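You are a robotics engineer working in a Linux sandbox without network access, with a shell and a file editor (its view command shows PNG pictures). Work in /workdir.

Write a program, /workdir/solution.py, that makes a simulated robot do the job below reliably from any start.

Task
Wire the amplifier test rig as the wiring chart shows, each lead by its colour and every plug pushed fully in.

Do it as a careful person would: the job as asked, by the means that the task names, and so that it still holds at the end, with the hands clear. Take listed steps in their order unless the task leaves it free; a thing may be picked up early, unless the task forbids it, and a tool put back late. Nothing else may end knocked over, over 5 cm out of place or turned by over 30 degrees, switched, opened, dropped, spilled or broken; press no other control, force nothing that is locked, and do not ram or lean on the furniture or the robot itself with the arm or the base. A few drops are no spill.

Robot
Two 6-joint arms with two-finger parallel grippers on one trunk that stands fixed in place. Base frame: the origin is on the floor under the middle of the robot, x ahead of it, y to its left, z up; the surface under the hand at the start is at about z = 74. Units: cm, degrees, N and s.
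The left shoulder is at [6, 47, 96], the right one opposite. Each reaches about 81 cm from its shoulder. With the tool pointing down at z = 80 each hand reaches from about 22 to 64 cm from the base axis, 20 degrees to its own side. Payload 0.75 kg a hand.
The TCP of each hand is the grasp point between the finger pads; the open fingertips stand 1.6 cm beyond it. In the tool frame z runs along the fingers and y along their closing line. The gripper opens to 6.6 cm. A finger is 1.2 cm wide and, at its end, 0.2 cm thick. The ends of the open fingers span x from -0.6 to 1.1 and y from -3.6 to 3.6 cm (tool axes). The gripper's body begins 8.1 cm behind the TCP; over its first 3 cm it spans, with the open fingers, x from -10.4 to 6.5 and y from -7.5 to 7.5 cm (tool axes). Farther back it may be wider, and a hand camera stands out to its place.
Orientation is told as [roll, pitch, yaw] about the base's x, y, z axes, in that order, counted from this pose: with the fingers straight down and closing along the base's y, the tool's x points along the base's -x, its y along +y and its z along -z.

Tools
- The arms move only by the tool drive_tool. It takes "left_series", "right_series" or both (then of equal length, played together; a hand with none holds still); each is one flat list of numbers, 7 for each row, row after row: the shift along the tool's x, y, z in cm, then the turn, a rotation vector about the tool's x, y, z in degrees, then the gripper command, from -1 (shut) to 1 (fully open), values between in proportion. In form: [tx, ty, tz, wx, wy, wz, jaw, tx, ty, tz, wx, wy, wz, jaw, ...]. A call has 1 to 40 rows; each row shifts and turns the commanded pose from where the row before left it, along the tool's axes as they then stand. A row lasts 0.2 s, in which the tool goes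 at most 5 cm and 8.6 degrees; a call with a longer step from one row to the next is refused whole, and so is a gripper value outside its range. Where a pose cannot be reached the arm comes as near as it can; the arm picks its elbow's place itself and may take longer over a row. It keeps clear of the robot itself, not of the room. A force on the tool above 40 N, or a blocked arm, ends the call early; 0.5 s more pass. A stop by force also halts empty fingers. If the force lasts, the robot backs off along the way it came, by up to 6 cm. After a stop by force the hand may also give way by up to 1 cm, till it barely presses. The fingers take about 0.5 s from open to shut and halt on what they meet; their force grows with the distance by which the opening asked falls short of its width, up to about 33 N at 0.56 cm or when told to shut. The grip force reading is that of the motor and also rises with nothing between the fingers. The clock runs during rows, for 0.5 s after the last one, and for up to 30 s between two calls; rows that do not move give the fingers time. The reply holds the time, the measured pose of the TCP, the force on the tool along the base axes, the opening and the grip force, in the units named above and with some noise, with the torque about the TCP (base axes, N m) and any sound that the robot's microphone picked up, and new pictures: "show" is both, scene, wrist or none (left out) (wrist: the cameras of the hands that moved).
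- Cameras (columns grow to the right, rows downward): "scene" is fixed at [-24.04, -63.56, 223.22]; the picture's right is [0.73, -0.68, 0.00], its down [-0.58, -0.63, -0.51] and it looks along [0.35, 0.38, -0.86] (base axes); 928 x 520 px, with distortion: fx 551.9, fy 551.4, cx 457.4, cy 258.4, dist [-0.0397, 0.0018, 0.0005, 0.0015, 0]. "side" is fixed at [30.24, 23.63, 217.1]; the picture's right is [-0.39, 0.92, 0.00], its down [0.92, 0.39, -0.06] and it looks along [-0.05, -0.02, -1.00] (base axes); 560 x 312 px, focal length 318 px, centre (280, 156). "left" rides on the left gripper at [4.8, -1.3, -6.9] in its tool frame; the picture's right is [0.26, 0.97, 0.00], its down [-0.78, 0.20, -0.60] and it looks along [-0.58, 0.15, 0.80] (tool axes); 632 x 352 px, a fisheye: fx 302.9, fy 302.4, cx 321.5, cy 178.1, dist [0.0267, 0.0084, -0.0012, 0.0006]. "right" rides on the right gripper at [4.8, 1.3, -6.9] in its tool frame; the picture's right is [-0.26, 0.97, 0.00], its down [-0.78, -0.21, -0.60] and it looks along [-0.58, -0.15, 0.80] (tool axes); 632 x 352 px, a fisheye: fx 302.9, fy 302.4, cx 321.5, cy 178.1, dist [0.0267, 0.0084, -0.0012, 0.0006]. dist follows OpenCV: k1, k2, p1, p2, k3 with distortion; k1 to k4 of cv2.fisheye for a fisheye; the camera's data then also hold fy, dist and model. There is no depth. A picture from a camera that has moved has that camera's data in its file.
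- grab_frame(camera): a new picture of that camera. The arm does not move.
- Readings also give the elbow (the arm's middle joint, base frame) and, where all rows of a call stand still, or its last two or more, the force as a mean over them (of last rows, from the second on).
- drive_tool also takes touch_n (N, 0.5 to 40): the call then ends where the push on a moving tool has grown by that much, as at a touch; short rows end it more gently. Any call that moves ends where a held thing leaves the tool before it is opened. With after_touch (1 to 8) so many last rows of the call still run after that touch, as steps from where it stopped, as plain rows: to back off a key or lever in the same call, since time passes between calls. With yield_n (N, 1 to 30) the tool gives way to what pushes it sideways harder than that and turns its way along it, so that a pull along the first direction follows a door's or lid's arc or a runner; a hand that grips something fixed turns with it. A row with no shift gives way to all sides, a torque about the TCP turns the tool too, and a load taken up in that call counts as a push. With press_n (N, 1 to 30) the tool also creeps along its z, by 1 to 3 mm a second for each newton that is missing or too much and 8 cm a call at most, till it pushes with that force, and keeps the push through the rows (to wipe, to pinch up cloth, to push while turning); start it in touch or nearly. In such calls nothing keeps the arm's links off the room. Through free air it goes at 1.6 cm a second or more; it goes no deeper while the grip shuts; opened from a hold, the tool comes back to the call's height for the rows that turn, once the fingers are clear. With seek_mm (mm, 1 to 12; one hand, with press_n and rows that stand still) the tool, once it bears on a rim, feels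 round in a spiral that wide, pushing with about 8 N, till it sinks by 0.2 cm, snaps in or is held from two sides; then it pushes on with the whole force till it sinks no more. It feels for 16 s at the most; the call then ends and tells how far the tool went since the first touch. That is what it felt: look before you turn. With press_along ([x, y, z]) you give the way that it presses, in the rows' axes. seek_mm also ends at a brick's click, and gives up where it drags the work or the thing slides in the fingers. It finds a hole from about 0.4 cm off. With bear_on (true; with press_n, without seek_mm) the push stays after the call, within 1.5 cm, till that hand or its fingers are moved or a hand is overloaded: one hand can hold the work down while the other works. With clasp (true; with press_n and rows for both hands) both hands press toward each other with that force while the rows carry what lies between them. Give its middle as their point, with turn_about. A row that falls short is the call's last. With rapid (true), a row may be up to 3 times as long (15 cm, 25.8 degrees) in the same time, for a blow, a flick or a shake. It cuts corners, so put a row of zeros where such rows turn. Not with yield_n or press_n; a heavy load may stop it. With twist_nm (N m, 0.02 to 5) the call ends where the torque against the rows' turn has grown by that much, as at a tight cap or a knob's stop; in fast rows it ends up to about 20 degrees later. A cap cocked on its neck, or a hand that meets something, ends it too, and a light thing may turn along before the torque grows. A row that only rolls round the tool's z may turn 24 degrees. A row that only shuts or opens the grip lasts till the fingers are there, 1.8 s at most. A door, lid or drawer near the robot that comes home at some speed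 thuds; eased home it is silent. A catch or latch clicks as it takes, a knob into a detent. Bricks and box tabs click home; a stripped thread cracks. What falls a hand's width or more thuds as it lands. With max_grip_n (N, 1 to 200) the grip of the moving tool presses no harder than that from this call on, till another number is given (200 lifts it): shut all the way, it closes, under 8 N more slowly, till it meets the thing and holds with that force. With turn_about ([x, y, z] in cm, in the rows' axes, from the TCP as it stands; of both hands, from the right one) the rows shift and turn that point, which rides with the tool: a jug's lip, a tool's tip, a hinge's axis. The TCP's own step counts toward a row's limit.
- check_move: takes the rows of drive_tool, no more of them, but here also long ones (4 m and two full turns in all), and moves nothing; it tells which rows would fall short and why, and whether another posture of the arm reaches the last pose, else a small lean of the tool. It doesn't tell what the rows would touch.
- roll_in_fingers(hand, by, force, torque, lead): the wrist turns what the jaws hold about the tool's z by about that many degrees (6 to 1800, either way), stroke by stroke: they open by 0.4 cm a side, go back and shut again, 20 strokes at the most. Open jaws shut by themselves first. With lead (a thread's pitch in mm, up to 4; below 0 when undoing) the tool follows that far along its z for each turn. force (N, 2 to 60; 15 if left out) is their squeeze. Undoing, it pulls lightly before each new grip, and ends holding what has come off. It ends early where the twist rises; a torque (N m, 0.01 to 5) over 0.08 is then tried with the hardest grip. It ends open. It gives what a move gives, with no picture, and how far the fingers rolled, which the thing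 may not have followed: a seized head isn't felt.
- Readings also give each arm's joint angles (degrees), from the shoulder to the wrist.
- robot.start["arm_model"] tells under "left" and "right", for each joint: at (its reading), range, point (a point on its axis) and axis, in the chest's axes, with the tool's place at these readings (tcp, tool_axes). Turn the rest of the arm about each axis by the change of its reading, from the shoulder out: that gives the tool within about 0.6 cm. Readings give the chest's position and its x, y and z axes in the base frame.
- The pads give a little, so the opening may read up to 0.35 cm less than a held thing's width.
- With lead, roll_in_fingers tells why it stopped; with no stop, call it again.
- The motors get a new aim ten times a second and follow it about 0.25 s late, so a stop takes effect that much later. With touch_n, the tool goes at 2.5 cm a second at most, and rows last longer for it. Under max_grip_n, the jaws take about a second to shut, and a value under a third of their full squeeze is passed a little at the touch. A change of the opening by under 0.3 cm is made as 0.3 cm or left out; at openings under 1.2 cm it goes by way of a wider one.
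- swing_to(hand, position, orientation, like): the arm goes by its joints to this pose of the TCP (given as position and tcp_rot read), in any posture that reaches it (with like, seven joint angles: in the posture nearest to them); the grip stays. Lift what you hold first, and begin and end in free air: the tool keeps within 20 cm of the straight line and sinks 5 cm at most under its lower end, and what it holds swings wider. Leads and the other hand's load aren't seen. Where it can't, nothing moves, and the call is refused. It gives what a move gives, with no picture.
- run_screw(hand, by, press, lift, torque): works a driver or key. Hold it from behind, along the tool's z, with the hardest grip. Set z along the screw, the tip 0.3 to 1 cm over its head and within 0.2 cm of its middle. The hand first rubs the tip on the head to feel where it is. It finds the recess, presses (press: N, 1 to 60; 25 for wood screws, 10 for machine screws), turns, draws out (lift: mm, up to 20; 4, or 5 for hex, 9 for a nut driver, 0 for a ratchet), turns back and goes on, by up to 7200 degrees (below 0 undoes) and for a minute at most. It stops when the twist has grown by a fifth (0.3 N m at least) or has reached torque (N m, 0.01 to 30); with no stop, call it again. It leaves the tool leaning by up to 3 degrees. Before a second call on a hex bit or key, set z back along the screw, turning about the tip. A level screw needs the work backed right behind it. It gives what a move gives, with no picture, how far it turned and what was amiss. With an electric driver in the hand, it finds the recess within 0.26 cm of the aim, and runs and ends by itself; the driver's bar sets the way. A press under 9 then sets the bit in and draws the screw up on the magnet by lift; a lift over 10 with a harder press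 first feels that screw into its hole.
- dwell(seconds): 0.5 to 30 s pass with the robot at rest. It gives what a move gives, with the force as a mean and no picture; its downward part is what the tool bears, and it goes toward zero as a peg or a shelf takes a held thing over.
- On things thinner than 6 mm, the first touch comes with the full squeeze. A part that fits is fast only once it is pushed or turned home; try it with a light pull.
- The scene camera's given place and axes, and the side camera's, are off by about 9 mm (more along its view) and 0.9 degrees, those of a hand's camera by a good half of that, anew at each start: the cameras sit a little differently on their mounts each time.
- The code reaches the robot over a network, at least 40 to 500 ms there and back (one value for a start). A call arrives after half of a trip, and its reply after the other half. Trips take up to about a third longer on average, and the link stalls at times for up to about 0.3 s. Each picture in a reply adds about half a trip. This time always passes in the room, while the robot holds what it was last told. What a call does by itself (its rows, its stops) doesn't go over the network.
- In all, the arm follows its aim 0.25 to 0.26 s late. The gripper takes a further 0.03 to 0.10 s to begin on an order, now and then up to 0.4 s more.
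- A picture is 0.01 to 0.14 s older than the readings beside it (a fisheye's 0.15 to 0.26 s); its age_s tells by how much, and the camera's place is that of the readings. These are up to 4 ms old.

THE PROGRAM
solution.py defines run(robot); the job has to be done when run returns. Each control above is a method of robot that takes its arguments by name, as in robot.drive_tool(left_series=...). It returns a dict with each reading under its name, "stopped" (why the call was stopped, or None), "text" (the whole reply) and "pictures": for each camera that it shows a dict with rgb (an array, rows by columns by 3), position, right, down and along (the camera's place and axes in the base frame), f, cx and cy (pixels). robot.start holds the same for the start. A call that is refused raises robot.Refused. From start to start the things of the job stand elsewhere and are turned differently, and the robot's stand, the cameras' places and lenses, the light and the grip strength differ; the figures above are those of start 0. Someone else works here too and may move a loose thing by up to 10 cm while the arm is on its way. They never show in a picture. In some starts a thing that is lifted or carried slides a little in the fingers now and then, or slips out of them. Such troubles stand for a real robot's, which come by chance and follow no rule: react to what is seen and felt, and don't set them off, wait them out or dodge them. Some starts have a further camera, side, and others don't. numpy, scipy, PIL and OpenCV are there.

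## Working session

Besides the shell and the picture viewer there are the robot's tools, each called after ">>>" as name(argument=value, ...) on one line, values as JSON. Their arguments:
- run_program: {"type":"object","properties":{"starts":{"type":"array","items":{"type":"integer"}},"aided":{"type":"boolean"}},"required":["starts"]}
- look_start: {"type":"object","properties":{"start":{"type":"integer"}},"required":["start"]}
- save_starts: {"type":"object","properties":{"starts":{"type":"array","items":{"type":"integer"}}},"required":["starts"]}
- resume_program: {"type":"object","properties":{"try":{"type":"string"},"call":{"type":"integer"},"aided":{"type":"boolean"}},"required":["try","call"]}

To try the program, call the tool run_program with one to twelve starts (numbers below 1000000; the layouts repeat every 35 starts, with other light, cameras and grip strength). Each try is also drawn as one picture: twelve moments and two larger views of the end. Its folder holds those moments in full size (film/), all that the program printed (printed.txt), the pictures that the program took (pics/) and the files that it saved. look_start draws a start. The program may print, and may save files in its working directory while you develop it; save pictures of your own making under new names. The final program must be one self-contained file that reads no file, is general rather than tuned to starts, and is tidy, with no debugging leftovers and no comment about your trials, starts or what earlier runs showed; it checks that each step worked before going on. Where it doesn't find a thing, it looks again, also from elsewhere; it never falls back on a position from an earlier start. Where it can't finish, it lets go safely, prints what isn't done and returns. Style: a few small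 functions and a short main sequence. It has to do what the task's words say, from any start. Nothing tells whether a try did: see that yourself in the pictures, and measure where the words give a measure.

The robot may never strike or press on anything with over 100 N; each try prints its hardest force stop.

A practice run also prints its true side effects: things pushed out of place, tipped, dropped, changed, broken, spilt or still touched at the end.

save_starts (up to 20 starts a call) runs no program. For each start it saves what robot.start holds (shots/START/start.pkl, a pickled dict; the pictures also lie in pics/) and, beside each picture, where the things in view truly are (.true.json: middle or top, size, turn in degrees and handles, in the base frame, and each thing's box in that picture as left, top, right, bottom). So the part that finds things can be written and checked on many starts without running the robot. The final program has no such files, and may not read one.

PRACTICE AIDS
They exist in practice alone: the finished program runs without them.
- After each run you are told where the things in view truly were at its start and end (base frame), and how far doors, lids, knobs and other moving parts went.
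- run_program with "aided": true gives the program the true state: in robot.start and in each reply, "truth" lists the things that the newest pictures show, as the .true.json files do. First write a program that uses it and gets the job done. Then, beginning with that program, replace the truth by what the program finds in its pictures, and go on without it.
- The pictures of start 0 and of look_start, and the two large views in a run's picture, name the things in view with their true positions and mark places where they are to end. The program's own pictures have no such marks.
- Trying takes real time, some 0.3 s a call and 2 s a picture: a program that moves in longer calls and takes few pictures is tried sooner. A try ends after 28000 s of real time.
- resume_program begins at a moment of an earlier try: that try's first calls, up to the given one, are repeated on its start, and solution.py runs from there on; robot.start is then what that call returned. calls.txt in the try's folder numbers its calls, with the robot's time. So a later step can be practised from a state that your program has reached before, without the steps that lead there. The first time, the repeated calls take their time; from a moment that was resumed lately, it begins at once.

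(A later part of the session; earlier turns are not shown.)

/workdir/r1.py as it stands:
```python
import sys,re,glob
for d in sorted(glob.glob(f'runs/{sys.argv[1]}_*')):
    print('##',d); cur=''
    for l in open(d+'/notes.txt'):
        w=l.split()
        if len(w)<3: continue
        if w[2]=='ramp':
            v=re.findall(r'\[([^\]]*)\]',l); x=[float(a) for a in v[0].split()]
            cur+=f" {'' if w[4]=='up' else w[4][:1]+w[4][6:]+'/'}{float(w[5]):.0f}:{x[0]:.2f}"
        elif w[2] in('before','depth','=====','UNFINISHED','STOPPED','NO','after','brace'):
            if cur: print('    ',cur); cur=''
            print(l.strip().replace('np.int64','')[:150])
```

```bash
cd /workdir && sed -i 's/    w=l.split()/    l=l.replace("DC ","DC"); w=l.split()/' r1.py && python r1.py 024 | sed -n '28,200p' | sed 's/stopped in row/row/; s/the force on the tool passed its limit at/lim/; s/(the readings.*//'
```

```text
      f/0:-4.03 3:-3.94 6:-3.84 8:-3.59 10:-3.37 13:-3.22 16:-3.14 18:-2.91 20:-2.68 23:-2.65 26:-2.58 28:-2.50 30:-2.30 33:-1.95
57 t118 depth COM [-2.65 -0.02 -0.04] rig moved [ 0.73 -0.07  0.  ] -1.36 TRUE d[0.37 0.09 0.14] yaw-1 tilt91
61 t125 after TRUE d[1.16 0.07 0.06] yaw-0 tilt91
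63 t130 ===== yellow DC+ (-15, (0)) [31.67 37.19 74.55] -122.63 TRUE d[-1.64 -0.    0.05] yaw1 tilt90
69 t140 brace -2.93 [11.65 -3.5   5.39]
86 t178 before [-4.86 -0.08 -0.03]
      f/0:-4.23 3:-4.03 6:-3.96 8:-3.92 10:-3.88 13:-3.47 16:-3.40 18:-3.36 20:-3.28 23:-3.24 26:-3.10 28:-3.04 30:-3.01 33:-2.75
101 t199 depth DC+ [-2.8  -0.07 -0.02] rig moved [ 0.09  0.07 -0.01] -0.35 TRUE d[0.53 0.1  0.19] yaw179 tilt90
105 t205 after TRUE d[1.18 0.11 0.06] yaw179 tilt90
109 t214 ===== green OUT (-15, (0)) [ 28.31 -65.63  74.55] 107.73 TRUE d[ 0.02 -0.14  0.05] yaw0 tilt90
115 t226 STOPPED row 2 (left hand): lim 40 N 
115 t226 brace -6.31 [12.24 -6.14  5.56]
131 t258 before [-4.84  0.01 -0.05]
      f/0:-4.01 3:-3.94 6:-3.89 8:-3.80 10:-3.74 13:-3.55 16:-3.43 18:-3.35 20:-3.28 23:-3.23 26:-2.76 28:-2.49 30:-1.77
145 t276 depth OUT [-2.71  0.11  0.07] rig moved [ 0.95 -0.04  0.03] 0.98 TRUE d[ 0.02  0.23 -0.17] yaw0 tilt90
149 t283 after TRUE d[0.76 0.32 0.06] yaw-1 tilt90
151 t288 ===== green IN (-5, (0)) [ 22.88 -39.15  74.55] -49.55 TRUE d[-0.07  0.04  0.05] yaw-2 tilt90
157 t298 brace 7.20 [11.54  7.41  5.74]
170 t323 ===== green IN (-5, (0)) [ 22.82 -39.18  74.55] -50.46 TRUE d[-0.07  0.27  0.05] yaw-3 tilt90
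176 t332 brace 7.20 [11.44  7.47  5.68]
187 t354 ===== green IN (-5, (0)) [ 22.94 -39.33  74.55] -53.30 TRUE d[-0.28  0.35  0.05] yaw0 tilt90
193 t364 brace 7.20 [11.45  7.46  5.63]
203 t386 ===== green IN (-5, (0)) [ 22.9  -39.41  74.55] -53.24 TRUE d[-0.32  0.43  0.05] yaw0 tilt90
209 t395 brace 7.20 [11.41  7.34  5.72]
218 t414 ===== green IN (-5, (0)) [ 22.91 -39.42  74.55] -53.29 TRUE d[-0.34  0.43  0.05] yaw0 tilt90
224 t422 brace 7.20 [11.38  7.39  5.86]
235 t444 ===== green IN (-5, (0)) [ 22.87 -39.36  74.55] -52.08 TRUE d[-0.25  0.39  0.05] yaw-1 tilt90
241 t454 brace 7.20 [11.37  7.35  5.89]
243 t458 UNFINISHED no loose green plug was found
## runs/024_start20
20 t57 ===== yellow COM (-15, (0)) [24.32 55.26 74.55] -82.12 TRUE d[0.05 0.13 0.05] yaw-1 tilt90
26 t68 brace 3.82 [11.67  3.05  5.22]
35 t83 ===== yellow COM (-15, (0)) [28.09 55.76 74.55] -81.82 TRUE d[0.04 0.06 0.05] yaw-1 tilt90
41 t92 brace 3.82 [11.13  3.54  5.23]
57 t121 before [-4.47 -0.31  2.33]
      f/0:-4.25 3:-4.23 6:-4.13 8:-3.87 10:-3.55 13:-3.33 16:-3.18 18:-2.88 20:-2.74 23:-2.71 26:-2.42 28:-2.23 30:-1.91 33:-1.66
72 t142 depth COM [-2.77 -0.06  0.  ] rig moved [ 1.15 -0.17  0.04] -1.75 TRUE d[ 0.29  0.03 -0.01] yaw-1 tilt91
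76 t149 after TRUE d[1.02 0.   0.06] yaw0 tilt91
78 t154 ===== yellow DC+ (-15, (0)) [25.43 36.38 74.55] 74.41 TRUE d[ 0.06 -0.09  0.05] yaw-178 tilt90
84 t164 brace -2.93 [11.74 -3.57  5.53]
97 t189 ===== yellow DC+ (-15, (0)) [25.48 37.77 74.55] -100.24 TRUE d[-2.17  0.45  0.05] yaw-4 tilt90
103 t198 brace -2.93 [11.51 -3.18  5.82]
107 t210 ===== yellow DC+ (-15, (0)) [25.35 36.34 74.55] 76.12 TRUE d[ 0.11 -0.21  0.05] yaw180 tilt90
113 t219 brace -2.93 [11.55 -3.19  5.77]
130 t254 ===== yellow DC+ (-15, (0)) [25.18 36.25 74.55] 75.74 TRUE d[ 0.25 -0.34  0.05] yaw-180 tilt90
136 t264 brace -2.93 [11.43 -3.3   5.89]
145 t283 ===== yellow DC+ (-15, (0)) [25.69 38.4  74.55] -103.15 TRUE d[-1.53  0.37  0.05] yaw-1 tilt90
151 t292 brace -2.93 [11.46 -3.08  5.85]
155 t307 ===== yellow DC+ (-15, (0)) [25.35 36.36 74.55] 75.44 TRUE d[ 0.09 -0.19  0.05] yaw-179 tilt90
161 t316 brace -2.93 [11.38 -3.2   5.96]
170 t336 UNFINISHED no loose yellow plug was found
174 t344 ===== green OUT (-15, (0)) [ 25.12 -63.92  74.55] 102.15 TRUE d[0.07 0.24 0.05] yaw-1 tilt90
180 t359 brace -2.93 [10.44 -2.37  7.48]
196 t390 before [-4.61  0.01  0.14]
      f/0:-4.18 3:-4.16 6:-4.16 8:-4.15 10:-4.12 13:-4.11 r0.3,0/10:-4.08 r-0.3,0/10:-3.81 r0,-0.4/10:-3.54 16:-3.31 18:-3.25 20:-3.18 23:-2.92 26:-2.75 28:-2.31 30:-2.27 33:-1.75
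214 t413 depth OUT [-2.72  0.11  0.02] rig moved [ 0.96 -0.12 -0.04] 0.92 TRUE d[-0.08  0.22 -0.02] yaw1 tilt89
218 t419 after TRUE d[0.67 0.3  0.06] yaw-1 tilt90
220 t424 ===== green IN (-5, (0)) [ 26.03 -43.76  74.55] -60.57 TRUE d[-0.13 -0.26  0.05] yaw-1 tilt90
226 t437 brace 7.20 [10.58  7.99  7.46]
233 t448 STOPPED row 1 (right hand): lim 40 N 
241 t464 ===== green IN (-5, (0)) [ 25.67 -44.07  74.55] -61.82 TRUE d[-0.24  0.01  0.05] yaw-0 tilt90
247 t473 brace 7.20 [11.31  7.79  5.38]
263 t501 before [-4.98 -0.18 -0.15]
      f/0:-4.16 3:-4.15 6:-4.14 8:-4.14 10:-4.13 13:-4.12 r0.3,0/10:-4.13 r-0.3,0/10:-4.01 r0,-0.4/10:-3.63 16:-3.22 18:-3.15 20:-2.97 23:-2.68 26:-2.64 28:-2.63
279 t524 STOPPED row 3 (right hand): lim 40 N 
      30:-2.65
280 t525 depth IN [-2.7   0.01 -0.03] rig moved [ 0.05  0.08 -0.03] -0.07 TRUE d[0.   0.2  0.17] yaw-1 tilt88
284 t532 after TRUE d[0.71 0.31 0.06] yaw-1 tilt89
## runs/024_start28
20 t50 ===== yellow COM (-15, (0)) [22.78 62.02 74.55] -88.68 TRUE d[0.37 0.27 0.05] yaw-0 tilt90
26 t60 brace 3.82 [11.54  3.15  5.17]
42 t87 before [-4.87  0.13  0.03]
      f/0:-4.48 3:-4.48 6:-4.16 8:-3.89 10:-3.60 13:-3.36 16:-3.03 18:-2.98 20:-2.96 23:-2.86 26:-2.70 28:-2.44 30:-2.20 33:-1.93
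57 t104 depth COM [-2.9  -0.05  0.06] rig moved [ 0.93 -0.11 -0.09] -1.46 TRUE d[ 0.17 -0.45  0.07] yaw-1 tilt90
61 t110 after TRUE d[ 0.78 -0.45  0.06] yaw0 tilt90
63 t114 ===== yellow DC+ (-15, (0)) [26.2  36.4  74.55] 68.38 TRUE d[-0.21 -0.36  0.05] yaw1 tilt90
69 t122 brace -2.93 [11.49 -3.52  5.36]
85 t147 before [-4.85 -0.09  0.05]
      f/0:-4.35 3:-4.34 6:-4.02 8:-3.82 10:-3.47 13:-3.30 16:-3.07 18:-2.85 20:-2.72 23:-2.66 26:-2.37 28:-1.86 30:-1.43
99 t164 depth DC+ [-2.84 -0.09 -0.01] rig moved [ 1.37  0.01 -0.04] -1.74 TRUE d[ 0.16 -0.42  0.12] yaw-1 tilt90
103 t169 after TRUE d[ 0.81 -0.44  0.06] yaw0 tilt91
107 t177 ===== green OUT (-15, (0)) [ 21.31 -65.11  74.55] 100.39 TRUE d[-0.08  0.72  0.05] yaw-0 tilt90
112 t185 STOPPED row 4 (left hand): lim 40 N 
113 t187 STOPPED row 5 (left hand): lim 40 N 
113 t187 brace -2.93 [12.12 -2.67  5.28]
129 t214 before [-4.86  0.02  0.05]
      f/0:-4.03 3:-3.94 6:-3.93 8:-3.94 10:-3.73 13:-3.56 16:-3.25 18:-3.15 20:-3.08 23:-2.60 26:-1.94 28:-1.27
142 t229 depth OUT [-2.63  0.12  0.13] rig moved [ 1.53 -0.01 -0.03] 1.94 TRUE d[-0.34 -0.38  0.02] yaw1 tilt88
146 t234 after TRUE d[ 0.5  -0.26  0.06] yaw-1 tilt90
150 t242 ===== green IN (-5, (0)) [ 31.92 -46.3   74.55] -34.84 TRUE d[-0.45 -0.68  0.05] yaw6 tilt90
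156 t250 brace 7.20 [11.26  7.24  6.06]
172 t275 before [-4.98  0.02 -0.02]
      f/0:-4.07 3:-4.06 6:-4.05 8:-4.04 10:-4.03 13:-4.02 r0.3,0/10:-4.02 r-0.3,0/10:-4.00 r0,-0.4/10:-4.01 r0,0.4/10:-4.01 r0,0/10:-4.01 16:-3.99 18:-3.95 20:-3.91 23:-3.90 26:-3.89 28:-3.88 30:-3.81 33:-3.73
192 t299 depth IN [-3.81  0.18  0.51] rig moved [ 0.04  0.09 -0.01] -0.07 TRUE d[-0.33 -0.33  0.13] yaw-1 tilt94
196 t304 after TRUE d[-0.57 -0.14 -3.04] yaw33 tilt94
## runs/024_start33
12 t39 STOPPED row 5 (right hand): lim 40 N 
20 t56 ===== yellow COM (-15, (0)) [35.97 68.69 74.55] -111.80 TRUE d[ 0.29 -1.08  0.05] yaw-1 tilt90
26 t67 STOPPED row 5 (right hand): lim 40 N 
26 t67 brace -6.31 [11.74 -6.5   6.09]
42 t97 before [-4.79  0.09  0.01]
      f/0:-4.18 3:-4.04 6:-4.00 8:-3.90 10:-3.78 13:-3.67 16:-3.26 18:-3.18 20:-2.56 23:-1.85
53 t110 depth COM [-3.52 -0.1   0.08] rig moved [ 1.68  0.21 -0.04] -1.80 TRUE d[-0.24  0.07  0.05] yaw-0 tilt89
57 t117 after TRUE d[-0.3   0.01  0.16] yaw1 tilt90
59 t122 ===== yellow DC+ (-5, (0)) [27.64 48.06 74.55] 54.05 TRUE d[-0.41  0.77  0.05] yaw-0 tilt90
65 t130 STOPPED row 5 (right hand): lim 40 N 
65 t130 brace -6.31 [11.86 -6.6   6.01]
81 t157 before [-4.86  0.08 -0.  ]
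      f/0:-4.13 3:-4.09 6:-4.06 8:-3.90 10:-3.57 13:-3.45 16:-3.38 18:-3.35 20:-2.75 23:-2.14 26:-1.35
97 t179 after TRUE d[-0.22  0.12  0.06] yaw1 tilt90
101 t187 ===== green OUT (-15, (0)) [ 28.19 -47.81  74.55] 88.28 TRUE d[ 0.06 -0.16  0.05] yaw2 tilt90
107 t198 brace -6.31 [11.19 -5.47  5.07]
123 t228 before [-4.81  0.03  0.12]
      f/0:-4.10 3:-4.08 6:-3.87 8:-3.71 10:-3.46 13:-3.35 16:-3.31 18:-3.25 20:-3.20 23:-2.91 26:-2.80 28:-2.74 30:-2.62 33:-2.52
138 t248 depth OUT [-2.75  0.07 -0.01] rig moved [ 0.27 -0.04 -0.02] 0.39 TRUE d[-0.36  0.21  0.03] yaw1 tilt91
142 t254 after TRUE d[0.34 0.23 0.06] yaw0 tilt91
144 t259 ===== green IN (-15, (15)) [ 23.76 -23.52  74.55] -59.83 TRUE d[ 0.04 -0.07  0.05] yaw-1 tilt90
150 t268 brace 7.20 [11.14  7.68  5.08]
163 t291 ===== green IN (-15, (15)) [ 23.75 -23.63  74.55] -60.28 TRUE d[-0.05  0.01  0.05] yaw-1 tilt90
169 t300 brace 7.20 [11.03  7.18  5.7 ]
180 t321 ===== green IN (-15, (15)) [ 23.8  -23.65  74.55] -62.35 TRUE d[-0.09  0.04  0.05] yaw1 tilt90
186 t331 brace 7.20 [11.    7.28  5.74]
203 t365 ===== green IN (-15, (15)) [ 23.75 -23.56  74.55] -61.74 TRUE d[0.01 0.02 0.05] yaw1 tilt90
209 t374 brace 7.20 [11.03  7.29  5.61]
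220 t397 ===== green IN (-15, (15)) [ 23.73 -23.66  74.55] -59.83 TRUE d[-0.07  0.03  0.05] yaw-1 tilt90
226 t406 brace 7.20 [11.06  7.16  5.64]
235 t425 UNFINISHED no loose green plug was found
## runs/024_start34
21 t54 ===== yellow COM (-15, (0)) [21.87 72.96 74.55] -91.21 TRUE d[ 0.02 -0.03  0.05] yaw0 tilt90
27 t65 STOPPED row 5 (right hand): lim 40 N 
27 t65 brace 3.82 [12.36  3.19  5.49]
44 t96 before [-4.85  0.09  0.01]
      f/0:-4.05 3:-3.89 6:-3.81 8:-3.57 10:-3.37 13:-3.31 16:-3.21 18:-2.77 20:-2.24 23:-1.79
55 t110 depth COM [-2.79 -0.08  0.07] rig moved [ 0.97  0.03 -0.  ] -0.90 TRUE d[ 0.17  0.14 -0.04] yaw0 tilt90
59 t115 after TRUE d[0.91 0.   0.06] yaw0 tilt91
61 t120 ===== yellow DC+ (-15, (0)) [25.26 46.48 74.55] 79.69 TRUE d[0.2  0.01 0.05] yaw0 tilt90
67 t129 brace -2.93 [11.85 -3.17  6.1 ]
82 t156 ===== yellow DC+ (-15, (0)) [25.21 46.39 74.55] 80.27 TRUE d[ 0.3  -0.04  0.05] yaw-0 tilt90
88 t165 brace -2.93 [11.82 -3.22  6.09]
97 t181 ===== yellow DC+ (-15, (0)) [25.21 46.39 74.55] 80.27 TRUE d[ 0.3  -0.04  0.05] yaw-0 tilt90
103 t189 brace -2.93 [11.78 -2.92  6.11]
116 t212 ===== yellow DC+ (-15, (0)) [25.2  46.56 74.55] 79.47 TRUE d[ 0.13 -0.05  0.05] yaw1 tilt90
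122 t221 brace -2.93 [11.88 -3.39  5.93]
128 t236 ===== yellow DC+ (-15, (0)) [25.4  48.2  74.55] -100.60 TRUE d[-1.98  0.16  0.05] yaw-179 tilt90
134 t245 STOPPED row 5 (right hand): lim 40 N 
134 t245 brace -2.93 [11.8  -3.22  6.02]
146 t272 ===== yellow DC+ (-15, (0)) [25.16 46.45 74.55] 80.46 TRUE d[ 0.25 -0.11  0.05] yaw-0 tilt90
152 t280 brace -2.93 [11.68 -2.94  6.13]
161 t296 UNFINISHED no loose yellow plug was found
165 t304 ===== green OUT (-15, (0)) [ 18.37 -64.96  74.55] 80.38 TRUE d[ 0.15 -0.11  0.05] yaw-0 tilt90
171 t316 brace -6.31 [10.98 -6.57  7.08]
183 t335 NO SIGHT
184 t337 STOPPED row 7 (right hand): lim 49 N 
192 t351 ===== green OUT (-15, (0)) [ 22.02 -67.    74.55] 23.33 TRUE d[0.02 0.11 0.35] yaw-1 tilt94
198 t359 STOPPED row 5 (left hand): lim 40 N 
198 t359 brace -6.31 [11.92 -6.01  5.69]
209 t378 STOPPED row 14 (right hand): lim 40 N 
## runs/024_start7
20 t53 ===== yellow COM (-15, (0)) [22.8  61.9  74.55] -64.16 TRUE d[-0.1   0.42  0.05] yaw0 tilt90
26 t62 brace 3.82 [11.46  3.18  5.28]
35 t76 ===== yellow COM (-15, (0)) [19.4  60.24 74.55] -64.60 TRUE d[-0.2   0.37  0.05] yaw1 tilt90
41 t84 brace 3.82 [10.84  3.66  5.28]
54 t106 ===== yellow COM (-15, (0)) [19.55 60.29 74.55] -64.45 TRUE d[-0.22  0.21  0.05] yaw0 tilt90
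60 t114 brace 3.82 [10.63  3.85  5.27]
69 t129 ===== yellow COM (-15, (0)) [23.36 61.96 74.55] -62.22 TRUE d[-0.25  0.16  0.05] yaw-1 tilt90
75 t138 brace 3.82 [10.67  3.92  5.43]
83 t154 ===== yellow COM (-15, (0)) [23.51 62.05 74.55] -62.84 TRUE d[-0.23 -0.    0.05] yaw-0 tilt90
89 t162 brace 3.82 [10.61  4.02  5.41]
97 t181 ===== yellow COM (-15, (0)) [19.28 60.42 74.55] -64.89 TRUE d[0.01 0.41 0.05] yaw1 tilt90
103 t189 brace 3.82 [10.66  3.94  5.42]
105 t193 ===== yellow COM (-15, (0)) [23.03 62.21 74.55] -63.17 TRUE d[0.13 0.37 0.05] yaw0 tilt90
111 t202 brace 3.82 [10.64  4.    5.43]
113 t204 UNFINISHED no loose yellow plug was found
```

```bash
cd /workdir && ls && wc -l src/*.py dev.py exp.py && cat src/10_geometry.py src/20_edges.py
```

```text
a1.pkl
a1.py
a2.pkl
a2.py
a3.py
a4.py
a5.pkl
a5.py
a6.npy
a6.py
a7.py
b1.py
b2.py
b3.pkl
b3.py
b4.py
b5.py
b6.pkl
b6.py
ba.pkl
ba.py
base.py
build.py
c1.pkl
c1.py
c2.py
c3.pkl
c3.py
cal.pkl
cal.py
cal2.pkl
cam.py
d1.py
dev.py
exp.py
kin.py
lg.py
mont.py
mounts.pkl
pics
r1.py
replay.py
runs
shots
show.py
solution.py
src
start0
t1.py
t10.py
t2.py
t3.py
t4.py
t5.py
t6.py
t7.py
t8.py
t9.py
trk.py
v
z1.py
z2.py
z3.py
zoom.py
   84 src/10_geometry.py
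  181 src/20_edges.py
  115 src/30_plugs.py
  151 src/40_arms.py
  160 src/50_rig.py
  176 src/60_leads.py
   10 src/90_main.py
   51 dev.py
   31 exp.py
  959 total
"""Wire the amplifier test rig with two soft arms and their hand cameras.

The rig stands loose and slides before a plug goes home, so the plugs are first set into their
sockets; the rig is then drawn near, held from behind while they are pressed home, and put back.
Poses are 4 x 4 matrices, in cm. Rig frame: origin on the table under the middle of the front
faces, x into the sockets, z up. Plug frame: origin at the body's rear shoulder, x to the pin.
"""
from collections import namedtuple

import cv2
import numpy as np
from numpy.linalg import inv, norm
from scipy.optimize import least_squares
from scipy.spatial.transform import Rotation

TABLE = 74.0
SOCKET_Z = 4.24
SOCKETS = {'supply -': 31.72, 'supply +': 27.31, '10A': 17.99, 'COM': 13.98, 'DC +': 6.55, 'DC -': 2.97,
           'IN': -1.24, 'SPK +': -5.42, 'SPK -': -9.02, 'OUT': -17.22, 'speaker +': -27.48,
           'speaker -': -31.48}
CHART = {'black': ('supply -', 'DC -'), 'red': ('supply +', '10A'), 'yellow': ('COM', 'DC +'),
         'green': ('OUT', 'IN'), 'blue': ('speaker +', 'SPK +'), 'white': ('speaker -', 'SPK -')}
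# Left side, right side, top, back and colour of each unit on the rig's board.
UNITS = [(35.5, 23.53, 8.16, 10.56, (150, 145, 128)), (20.74, 11.21, 6.18, 10.72, (45, 43, 42)),
         (8.7, -11.19, 6.18, 9.84, (45, 43, 42)), (-13.7, -20.67, 6.14, 10.0, (150, 145, 128)),
         (-23.52, -35.4, 8.14, 10.7, (135, 100, 55))]


class Unfinished(Exception):
    """A step that could not be done."""


# ---------------------------------------------------------------- geometry

def unit(v):
    return v / (norm(v, axis=-1, keepdims=True) + 1e-12)


def pose(position=(0, 0, 0), roll=0, pitch=0, yaw=0):
    T = np.eye(4)
    T[:3, :3] = Rotation.from_euler('xyz', [roll, pitch, yaw], degrees=True).as_matrix()
    T[:3, 3] = position
    return T


def hand(position, roll=0, pitch=0, yaw=0):
    """A tool pose, with the angles counted from fingers straight down."""
    return pose(position, roll, pitch, yaw) @ np.diag([-1., 1, -1, 1])


def heading(T):
    return np.degrees(np.arctan2(T[1, 0], T[0, 0]))


def placed(T, points):
    return np.asarray(points, float) @ T[:3, :3].T + T[:3, 3]


def nudged(T, step):
    """T shifted by step[:3] and turned about its own origin by the rotation vector step[3:]."""
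    T = T.copy()
    T[:3, :3] = cv2.Rodrigues(step[3:])[0] @ T[:3, :3]
    T[:3, 3] += step[:3]
    return T


def difference(A, B):
    """The step that takes B to A."""
    return np.r_[A[:3, 3] - B[:3, 3], Rotation.from_matrix(A[:3, :3] @ B[:3, :3].T).as_rotvec()]


def level(T, height):
    """T laid flat at that height."""
    return pose((*T[:2, 3], height), yaw=heading(T))


def wrapped(angle):
    return (angle + 180) % 360 - 180


def grid(*axes):
    return np.stack(np.meshgrid(*axes, indexing='ij'), -1)


# ---------------------------------------------------------------- pictures and edge models

def tones(rgb):
    """Log brightness and two log colour differences: their changes do not depend on the light."""
    mix = np.array([[1 / 3, 1 / 3, 1 / 3], [1, 0, -1], [.5, -1, .5]], np.float32)
    return np.log(np.asarray(rgb, np.float32) + 25) @ mix.T


def sample(image, uv):
    maps = uv.astype(np.float32).reshape(-1, uv.shape[-2], 2)
    return cv2.remap(image, maps, None, cv2.INTER_LINEAR).reshape(*uv.shape[:-1], -1)


class View:
    """A hand camera's picture; `free` marks the pixels that the fingers do not cover."""

    def __init__(self, picture, opening):
        self.lens, self.opening = picture, opening
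        self.tones = tones(picture['rgb'])
        self.free = np.pad(np.ones(np.subtract(self.tones.shape[:2], 8), np.float32), 4)

    def pixels(self, points):
        """Fisheye projection of points given in the camera's frame."""
        radius = np.hypot(points[..., 0], points[..., 1]) + 1e-9
        angle, k = np.arctan2(radius, points[..., 2]), self.lens['dist']
        scale = angle * np.polyval([*k[::-1], 1], angle * angle) / radius
        return (points[..., :2] * scale[..., None] * (self.lens['f'], self.lens['fy'])
                + (self.lens['cx'], self.lens['cy']))

    def slopes(self, blur):
        smooth = cv2.GaussianBlur(self.tones, (0, 0), blur)
        return [cv2.Sobel(smooth, -1, *axis, scale=1 / 8) * self.free[..., None]
                for axis in ((1, 0), (0, 1))]

    def cover(self, corners):
        """Mark the convex body with these corners (camera frame) as hiding what lies behind it."""
        mixes = np.concatenate([corners * s + corners[:, None] * (1 - s) for s in (0, .25, .5)])
        outline = cv2.convexHull(self.pixels(mixes.reshape(-1, 3)).astype(np.int32))
        cv2.fillPoly(self.free, [outline], 0)
        cv2.polylines(self.free, [outline], True, 0, 5)

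    def cover_fingers(self, mount):
        tip = [(-.17, 0, 1.6), (.78, 0, 1.6), (.78, .2, 1.6)]
        waist = [(-1.3, .3, -1.3), (1, .4, -2.4), (1.6, 1.9, -2.5)]
        root = [(-4.4, 2, -15), (-1.3, 1, -8.4), (1, 3.9, -3.8), (2.5, 3.1, -4.9), (-6, 4.5, -7.4)]
        for side in (1, -1):
            for part in (tip + waist, waist + root):
                self.cover(placed(inv(mount), np.add(part, (0, self.opening / 2, 0)) * (1, side, 1)))


def line(a, b, outward, change=(0, 0, 0), spacing=.4):
    """Edge samples: point, tangent, outward direction, change of tones outward (0: unknown)."""
    a, b = np.array(a, float), np.array(b, float)
    count = max(2, int(norm(b - a) / spacing))
    return [[a + (b - a) * (i + .5) / count, unit(b - a), outward, change] for i in range(count)]


def ring(y, radius, change, count=20):
    spokes = [np.array([0, np.cos(a), np.sin(a)]) for a in np.arange(count) * 2 * np.pi / count]
    return [[(-.05, y, SOCKET_Z) + radius * s, np.cross((1, 0, 0), s), s, change] for s in spokes]


def rig_edges():
    mat, wood, table, rim = tones([(100, 108, 116), (125, 97, 58), (190, 180, 165), (150, 146, 132)])
    red, black, dark, lid, board = tones([(150, 30, 30), (33, 32, 30), (45, 43, 42), (68, 65, 63), (40, 90, 170)])
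    edges = line((-.9, 37.55, 1.06), (-.9, -37.55, 1.06), (-1, 0, 0), wood - mat, .6)
    edges += line((-1.22, 38, 0), (-1.22, -38, 0), (-1, 0, -1), table - wood, .6)
    edges += line((.96, 7.77, 6.31), (.96, -10.23, 6.31), (-1, 0, 0), lid - board, .6)
    for side, y in ((1, 7.77), (-1, -10.23)):
        edges += line((-.9, 37.55 * side, 1.06), (3, 37.55 * side, 1.06), (0, side, 0), wood - mat)
        edges += line((.96, y, 6.31), (6, y, 6.31), (0, side, 0), lid - board)
    for left, right, top, back, colour in UNITS:
        edges += line((0, left, 1.06), (0, right, 1.06), (-1, 0, -1), mat - tones(colour))
        edges += line((0, left, top), (0, right, top), (1, 0, 1), tones(np.multiply(colour, 1.5)) - tones(colour))
        edges += line((back, left, top), (back, right, top), (1, 0, 0), spacing=.6)
        for side, y in ((1, left), (-1, right)):
            edges += line((0, y, 1.06), (0, y, top), (0, side, 0), spacing=.3)
            edges += line((0, y, top), (back, y, top), (0, side, 0), spacing=.8)
    for name, y in SOCKETS.items():
        if name in ('IN', 'OUT'):
            edges += ring(y, .23, (1, 0, 0), 10)
        if name[-1] in '+A':
            edges += ring(y, .68, rim - red)
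        elif -12 < y < 20:
            edges += ring(y, .92, dark - rim)
        elif name != 'OUT':
            edges += ring(y, .69, rim - black)
    return np.array(edges)


def finger_edges(opening):
    edges = []
    for side in (1, -1):
        corners = [(-1.476, .354, -2), (-.173, 0, 1.59), (.776, 0, 1.6), (.776, .203, 1.6), (1.31, 1.319, -1)]
        corners = np.add(corners, (0, opening / 2, 0)) * (1, side, 1)
        for i, outward in ((0, (-1, -side, 0)), (1, (0, -side, 1)), (3, (1, side, 1))):
            edges += line(corners[i], corners[i + 1], outward, (1, 0, 0), .09)
    return np.array(edges)


RIG_EDGES = rig_edges()
Fit = namedtuple('Fit', 'score matched visible to_camera pivot certainty')


def project_edges(view, edges, to_camera):
    """Pixels and picture normals of edge samples."""
    uv, along, outward = (view.pixels(placed(to_camera, edges[:, 0] + offset))
                          for offset in (0, .01 * edges[:, 1], .01 * edges[:, 2]))
    normal = unit(along - uv)[:, ::-1] * (1, -1)
    return uv, normal * np.sign(((outward - uv) * normal).sum(1, keepdims=True))


def edge_response(slopes, uv, normal, change):
    """Contrast across each edge sample at the pixels uv, and its likeness (0..1) to that edge."""
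    gx, gy = sample(slopes[0], uv), sample(slopes[1], uv)
    across = gx * normal[:, None, :1] + gy * normal[:, None, 1:]
    size = np.sqrt((gx ** 2 + gy ** 2).sum(-1)) + 1e-9
    contrast = np.where(change.any(1)[:, None], (across * unit(change)[:, None]).sum(-1), norm(across, axis=-1))
    return contrast, np.clip(contrast / size, 0, 1) ** 4 * size / (size + .02)


def edge_offsets(slopes, uv, normal, change, reach):
    """Distance along the normal to the best matching picture edge, and that match's quality."""
    steps = np.arange(-reach - 1, reach + 1.01, .5)
    contrast, like = edge_response(slopes, uv[:, None] + steps[:, None] * normal[:, None], normal, change)
    before, here, after = contrast[:, :-2], contrast[:, 1:-1], contrast[:, 2:]
    merit = ((here > before) & (here >= after) & (here > .012)) * like[:, 1:-1]
    best = np.arange(len(uv)), (merit * np.exp(-.5 * (steps[1:-1] / reach) ** 2)).argmax(1)
    bend = np.minimum(before[best] - 2 * here[best] + after[best], -1e-9)
    offset = steps[1:-1][best[1]] + np.clip((before[best] - after[best]) / bend, -1, 1) / 4
    return offset, np.where(merit[best] > .3, merit[best], 0)


def refine(view, slopes, edges, to_camera, guess, spread, pivot, reaches=(9, 6, 4, 3, 2, 2)):
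    """Slide a model onto the picture's edges, held near the guess (both: model to camera)."""
    pivot = pose(pivot)
    prior = 1 / np.r_[spread[:3], np.radians(spread[3:])] ** 2
    for reach in reaches:
        uv, normal = project_edges(view, edges, to_camera)
        offset, quality = edge_offsets(slopes, uv, normal, edges[:, 3], reach)
        pull = np.stack([((view.pixels(placed(to_camera, edges[:, 0] + 1e-3 * e)) - uv) * normal).sum(1)
                         for e in np.eye(3)], 1) / 1e-3
        J = np.c_[pull, np.cross(edges[:, 0] - pivot[:3, 3], pull)]
        drift, step = difference(inv(guess) @ to_camera @ pivot, pivot), np.zeros(6)
        for tolerance in (1, .6, .35, .35):
            weight = quality / (1 + ((offset - J @ step) / (reach * tolerance)) ** 2) ** 2
            certainty = J.T @ (J * weight[:, None]) / 4
            step = np.linalg.solve(certainty + np.diag(prior), J.T @ (weight * offset) / 4 - prior * drift)
        to_camera = to_camera @ nudged(pivot, step) @ inv(pivot)
    score = weight.sum() - prior @ (drift + step) ** 2 / 2
    return Fit(score, weight, sample(view.free, uv)[:, 0], to_camera, pivot, certainty)


def share(fit):
    """How much of the model's visible edges was found in the picture."""
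    return fit.matched.sum() / max(fit.visible.sum(), 60)


def fit_model(view, edges, guess, span, spread, yaws=(0,)):
    """The model's best fit within shifts of `span` round the guess."""
    distance = norm(placed(guess, edges[:, 0]), axis=1)
    edges, cell = edges[distance < distance.min() + 30], np.percentile(distance, 15) / 60
    shifts = grid(*[np.linspace(-s, s, 2 * round(s / cell / k) + 1) * (s > cell * k / 2)
                    for s, k in zip(span, (1, 1, 2))]).reshape(-1, 3)
    coarse, few, trials = view.slopes(3), edges[::1 + len(edges) // 250], []
    for yaw in yaws:
        turned = guess @ pose(yaw=yaw)
        normal = project_edges(view, few, turned)[1]
        merit = np.concatenate([
            edge_response(coarse, view.pixels(placed(turned, few[:, :1] + part)), normal, few[:, 3])[1].sum(0)
            for part in np.array_split(shifts, 1 + len(shifts) // 500)])
        for _ in range(6):
            best = merit.argmax()
            trials.append((merit[best], turned @ pose(shifts[best])))
            merit[norm(shifts - shifts[best], axis=1) < 3.1 * cell] = -1
    fine = view.slopes(1)
    starts = [guess] + [T for _, T in sorted(trials, key=lambda t: -t[0])[:7]]
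    pivot = placed(inv(guess), (0, 0, 12))
    return max((refine(view, fine, edges, T, guess, spread, pivot) for T in starts), key=lambda fit: fit.score)
```

```bash
cd /workdir && cat src/30_plugs.py src/40_arms.py
```

```text
# ---------------------------------------------------------------- finding plugs

PIXEL, RADIUS = .1, .55
# Tones of each lead and of a gilt pin against the table top.
LOOKS = {'black': (-.95, -.04, .02), 'red': (-.58, .8, .4), 'yellow': (-.27, .92, -.33),
         'green': (-.53, -.13, -.41), 'blue': (-.45, -.8, .06), 'white': (.18, -.03, 0), 'pin': (-.3, .25, -.08)}
Plug = namedtuple('Plug', 'score colour pose')


def patch(xs, ys):
    """Points that fill the range xs at the distances ys on both sides of a plug's axis."""
    return grid(np.arange(xs[0], xs[1] + .01, .15), np.r_[ys, np.negative(ys)]).reshape(-1, 2)


BODY, TAIL, PIN = patch((.08, 2.7), (.1, .3, .45)), patch((-1.2, -.15), (.05,)), patch((3, 4.1), (.05,))
BESIDE, JAWS = patch((0, 2.7), (.7, .9, 1.1)), patch((.3, 2.1), (.85, 1.1, 1.35))
ENDS = np.r_[patch((2.85, 3.5), (.3, .45)), patch((-.75, -.15), (.5, .65)), patch((4.6, 5), (.1,))]


def likeness(contrast, colour):
    """How much (0..1) each pixel's contrast with the table is that of the colour."""
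    weights = (1, 1.5, 2) if colour in ('black', 'white') else (.35, 1, 1.5)
    look, contrast = np.multiply(LOOKS[colour], weights), contrast * weights
    along = contrast @ unit(look)
    across = norm(contrast - along[..., None] * unit(look), axis=-1)
    return (np.clip(along / norm(look) * 2.5 - .8, 0, 1)
            * np.clip(2 - across / (.05 + .25 * np.abs(along)), 0, 1)).astype(np.float32)


def table_contrast(view, corner, size):
    """The picture redrawn at the height of a lying plug's axis, as contrast with the table round about."""
    axes = [c + np.arange(0, s, PIXEL) for c, s in zip(corner, size)]
    points = placed(inv(view.camera), grid(*axes, [TABLE + RADIUS])[:, :, 0])
    uv = view.pixels(points)
    image, seen = sample(view.tones, uv), (sample(view.free, uv)[..., 0] > .9) & (norm(points, axis=-1) < 48)
    sparse = np.pad(np.where(seen[..., None], image, np.inf)[3::6, 3::6], ((5, 5), (5, 5), (0, 0)), 'edge')
    windows = np.lib.stride_tricks.sliding_window_view(sparse, (11, 11), (0, 1))
    ranked = np.sort(windows.reshape(*windows.shape[:3], -1))
    rank = (np.isfinite(ranked).sum(-1) * (.6, .5, .5)).astype(int)
    table = np.nan_to_num(np.take_along_axis(ranked, rank[..., None], -1)[..., 0], posinf=0)
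    return (image - cv2.resize(table.astype(np.float32), image.shape[1::-1])) * seen[..., None], seen


def plug_edges(colour, eye):
    """A plug's outline as seen from `eye`, in parts: two sides, the front, two pin sides, the tail."""
    facing, change = np.arctan2(eye[2], eye[1]), np.negative(LOOKS[colour])

    def spoke(turn):
        return np.array([0, np.cos(facing + turn), np.sin(facing + turn)])

    def flank(side, x0, r0, x1, r1, change):
        out = spoke(side * np.arccos(r0 / np.hypot(*eye[1:])))
        return line((x0, 0, 0) + r0 * out, (x1, 0, 0) + r1 * out, out, change, .2)

    rim = [spoke(turn + np.pi * (eye[0] > 2.7)) for turn in (-1.1, -.9, -.7, -.5, .5, .7, .9, 1.1)]
    front = [[(2.7, 0, 0) + .56 * s, np.cross((1, 0, 0), s), (1, 0, 0), change] for s in rim]
    return ([flank(side, 0, .56, 2.7, .56, change) for side in (1, -1)] + [front]
            + [flank(side, 3.1, .2, 4.11, .2, (0, 0, 0)) for side in (1, -1)]
            + [flank(1, -1, .22, -.15, .37, change) + flank(-1, -1, .22, -.15, .37, change)])


def fit_plug(view, slopes, colour, guess, spread):
    """The plug's pose near the guess, and how well each part of its outline shows."""
    to_camera = inv(view.camera) @ guess
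    parts = plug_edges(colour, inv(to_camera)[:3, 3])
    reach = max(2, 55 / norm(to_camera[:3, 3]))
    fit = refine(view, slopes, np.concatenate(parts), to_camera, to_camera, spread, (1.35, 0, 0), (2 * reach, reach, reach))
    shown = [part.mean() for part in np.split(fit.matched, np.cumsum([len(part) for part in parts])[:-1])]
    return view.camera @ fit.to_camera, np.array(shown)


def coverage(image, points, poses):
    """An image's mean over a plug's points, for plugs with their middles and headings at `poses`."""
    c, s = np.cos(np.radians(poses[:, 2:])), np.sin(np.radians(poses[:, 2:]))
    x, y = points[:, 0] - 1.35, points[:, 1]
    uv = np.stack([poses[:, 1:2] + s * x + c * y, poses[:, :1] + c * x - s * y], -1) / PIXEL
    return sample(image.astype(np.float32, copy=False), uv).mean((1, 2))


def plug_shapes(own, pin):
    """Score, middle and heading of each plug-shaped patch in the images of lead and pin colour."""
    def best_of(poses):
        poses = poses.reshape(-1, 3)
        merit = sum(weight * coverage(image, points, poses) for weight, image, points in (
            (1, own, BODY), (.3, own, TAIL), (.3, pin, PIN), (-.7, own, BESIDE), (-.5, own, ENDS)))
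        return merit.max() / 1.6, poses[merit.argmax()]

    blobs = cv2.GaussianBlur(own, (0, 0), 4) - cv2.GaussianBlur(own, (0, 0), 14)
    peaks = np.argwhere((blobs > .25) & (blobs == cv2.dilate(blobs, np.ones((11, 11)))))
    coarse, fine = np.linspace(-.75, .75, 7), np.linspace(-.2, .2, 5)
    for peak in sorted(peaks, key=lambda p: -blobs[tuple(p)])[:25]:
        _, rough = best_of(grid(coarse, coarse, np.arange(0, 360, 12)) + (*peak * PIXEL, 0))
        yield best_of(grid(fine, fine, np.arange(-9, 10, 3)) + rough)


def find_plugs(view, colours, middle, reach):
    """Plugs of these colours lying on the table within `reach` of `middle`, the freest first."""
    corner = np.subtract(middle[:2], reach + 4)
    contrast, seen = table_contrast(view, corner, (2 * reach + 8,) * 2)
    slopes, clutter, plugs = view.slopes(.8), norm(contrast, axis=-1) > .3, []
    for colour in colours:
        own = likeness(contrast, colour)
        pin = likeness(contrast, 'pin') if colour != 'green' else np.clip(abs(contrast[..., 0]) * 5, 0, 1) * (1 - own)
        for score, at in plug_shapes(own, pin):
            visible, body, tip, crowded = (coverage(image, points, at[None])[0] for image, points in (
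                (seen, np.r_[BODY, PIN]), (own, BODY), (pin, PIN), (clutter, JAWS)))
            if score > .5 and visible > .9 and body > .6 and tip > .35:
                guess = pose((*corner + at[:2], TABLE + RADIUS), yaw=at[2]) @ pose((-1.35, 0, 0))
                plug, shown = fit_plug(view, slopes, colour, guess, (.3, .3, .01, .1, .1, 8))
                note('cand', colour, plug[:2, 3], heading(plug), 'score', score, body, tip, crowded, shown)
                if shown.mean() > .15:
                    plugs.append(Plug(score + shown.mean() - 2 * crowded, colour, level(plug, TABLE + RADIUS)))
    return sorted(plugs, key=lambda plug: -plug.score)


# ---------------------------------------------------------------- arms

JOINTS = [0, 1, 3, 4, 5, 6]
STIFFNESS = np.array([310, 340, 600, 150, 250, 60]) / np.radians(1)
# Where friction leaves each joint beside its command, after rising and after falling.
LAG = np.radians([[-.25, -.37, -.3, -.5, -.3, -.3], [.25, 1.03, .56, .5, .3, .3]])


class Arm:
    """A soft arm. `tool` is the true pose of its TCP: the read joints plus their `offsets`."""

    def __init__(self, robot, side):
        model, chest = robot.start['arm_model'][side], pose(robot.start['chest position'])
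        chest[:3, :3] = np.transpose(robot.start['chest axes'])
        self.robot, self.side, self.sign = robot, side, 1 if side == 'left' else -1
        self.zero, self.limits = np.radians(model['at'])[JOINTS], np.radians(model['range'])[JOINTS]
        self.points, self.axes = placed(chest, model['point'])[JOINTS], unit(np.array(model['axis'])[JOINTS] @ chest[:3, :3].T)
        self.rest = chest @ pose(model['tcp'])
        self.rest[:3, :3] = Rotation.from_matrix(chest[:3, :3] @ np.transpose(model['tool_axes'])).as_matrix()
        self.offsets, self.lag, self.mount, self.jaws, self.other = np.zeros(6), LAG.copy(), None, 6.6, None
        self.read(robot.start)
        self.command, self.trail = self.joints, np.zeros(6)

    @property
    def tool(self):
        return self.forward(self.joints + self.offsets)[0]

    def read(self, reply):
        side = self.side
        self.opening, self.picture = reply[side + '_gripper_width'], reply.get('pictures', {}).get(side)
        self.joints = self.solve(hand(reply[side + '_position'], *reply[side + '_tcp_rot']),
                                 np.radians(reply[side + '_joint angles'])[JOINTS])

    def forward(self, joints):
        """Tool pose and Jacobian at these joint angles."""
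        T, axes, points = np.eye(4), [], []
        for axis, point, angle in zip(self.axes, self.points, joints - self.zero):
            axes.append(T[:3, :3] @ axis)
            points.append(placed(T, point))
            turn = cv2.Rodrigues(axis * angle)[0]
            T = T @ np.block([[turn, (point - turn @ point)[:, None]], [0, 0, 0, 1]])
        T = T @ self.rest
        return T, np.c_[np.cross(axes, T[:3, 3] - points), axes].T

    def bearing(self, T):
        return np.degrees(np.arctan2(*(T[:2, 3] - self.points[0, :2])[::-1]))

    def coordinates(self, T):
        """Position, roll, pitch and yaw, with the yaw inside the wrist's range."""
        roll, pitch, yaw = Rotation.from_matrix((T @ hand((0, 0, 0)))[:3, :3]).as_euler('xyz', degrees=True)
        return np.r_[T[:3, 3], roll, pitch, self.bearing(T) + wrapped(yaw - self.bearing(T))]

    def solve(self, T, joints=None):
        if joints is None:
            bearing, yaw = self.bearing(T), self.coordinates(T)[5]
            joints = np.radians([bearing * self.axes[0, 2], 10, 90, 0, 70, (bearing - yaw) * self.axes[0, 2]])
        weights = np.repeat([1, 20], 3)
        for _ in range(40):
            here, J = self.forward(joints)
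            miss, J = difference(T, here) * weights, J * weights[:, None]
            if norm(miss) < 1e-3:
                break
            step = np.linalg.solve(J.T @ J + .05 * np.eye(6), J.T @ miss)
            joints = joints + step * min(1, .3 / abs(step).max())
        return joints

    def reaches(self, T):
        """Whether the arm gets there with its elbow and its wrist still bent."""
        joints = self.solve(T)
        return (norm(difference(T, self.forward(joints)[0])) < .02
                and joints[2] > np.radians(35) and joints[4] * np.cos(joints[3]) > np.radians(13)
                and np.all(abs(joints - self.limits.mean(1)) < np.ptp(self.limits, axis=1) / 2 - .05))

    def command_for(self, goal, push):
        """Joint command that brings the tool to rest at the goal, or to press there with the force `push`."""
        joints = self.solve(goal) - self.offsets
        if push is not None:
            return joints - self.trail + self.forward(joints)[1][:3].T @ push / STIFFNESS
        if norm(goal[:3, 3] - self.tool[:3, 3]) > 10:
            self.lag = LAG.copy()
        joints[3:] = np.where(abs(joints - self.joints) < np.radians(.4), self.joints, joints)[3:]
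        here, J = self.forward(joints + self.offsets)
        joints[:3] += np.linalg.lstsq(J[:3, :3], goal[:3, 3] - here[:3, 3], .05)[0]
        way = joints - self.joints
        return joints - np.select([way > 4e-4, way < -4e-4], self.lag, np.clip(self.joints - self.command, *self.lag))

    def learn_lag(self, before):
        lag, way, middle = self.trail, self.joints - before, self.lag.mean(0)
        self.lag[0] = np.where((way > 4e-4) & (lag < middle) | (lag < self.lag[0]), lag, self.lag[0])
        self.lag[1] = np.where((way < -4e-4) & (lag > middle) | (lag > self.lag[1]), lag, self.lag[1])
        self.lag = np.clip(self.lag, 4 * LAG[0], 4 * LAG[1])

    def series(self, ends, count, hold):
        poses = [hand(c[:3], *c[3:]) for c in np.linspace(*ends, count + 1)]
        steps = [difference(inv(a) @ b, np.eye(4)) for a, b in zip(poses, poses[1:])] + [np.zeros(6)] * hold
        return [float(v) for step in steps for v in (*step[:3], *np.degrees(step[3:]), self.jaws / 3.3 - 1)]

    def view(self):
        view = View(self.picture, self.opening)
        view.camera = self.tool @ self.mount
        view.cover_fingers(self.mount)
        return view


def drive(commands, speed=4, hold=1, look=False):
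    """Take the arms to these joint commands together; False if the move was stopped."""
    ends = {arm: [arm.coordinates(arm.forward(q)[0]) for q in (arm.command, command)] for arm, command in commands.items()}
    count = int(max(max(norm(b[:3] - a[:3]) / speed, norm(b[3:] - a[3:]) / 6.5) for a, b in ends.values())) + 1
    if count + hold > 38:
        halves = {arm: (arm.command + command) / 2 for arm, command in commands.items()}
        return drive(halves, speed, 0) and drive(commands, speed, hold, look)
    series = {arm.side + '_series': arm.series(ends[arm], count, hold + look) for arm in commands}
    first = next(iter(commands))
    reply = first.robot.drive_tool(show='wrist' if look else 'none', **series)
    for arm in (first, first.other):
        arm.read(reply)
        arm.command = arm.joints if reply['stopped'] else commands.get(arm, arm.command)
    return not reply['stopped']


def move(goals, push=None, speed=4, **options):
    """Take the tools to these true poses: through free air, or on the same way pressing with `push`."""
    before = {arm: arm.joints for arm in goals}
    done = drive({arm: arm.command_for(goal, push) for arm, goal in goals.items()}, speed, **options)
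    for arm in goals:
        note('move', arm.side[0], arm.coordinates(goals[arm]), 'err', difference(arm.tool, goals[arm]) * DEG, 'w', arm.opening, 'F', force(arm), 'lag', np.degrees(arm.joints - arm.command))
        if done and push is None:
            arm.trail = arm.joints - arm.command
            if speed < 1:
                arm.learn_lag(before[arm])
    return done


def set_jaws(arm, width):
    arm.jaws = width
    return drive({arm: arm.command}, hold=3)


def shifted(T, x=0, y=0, z=0):
    return pose((x, y, z)) @ T


def least_lean(arm, make, pitches):
    """The first pitch, and the smallest roll with it, at which the arm reaches all of `make(pitch, roll)`."""
    for most in (10, 40):
        for pitch in pitches:
            for roll in -arm.sign * np.arange(0, most + 1, 5):
                if all(arm.reaches(T) for T in make(pitch, roll)):
                    return pitch, roll
```

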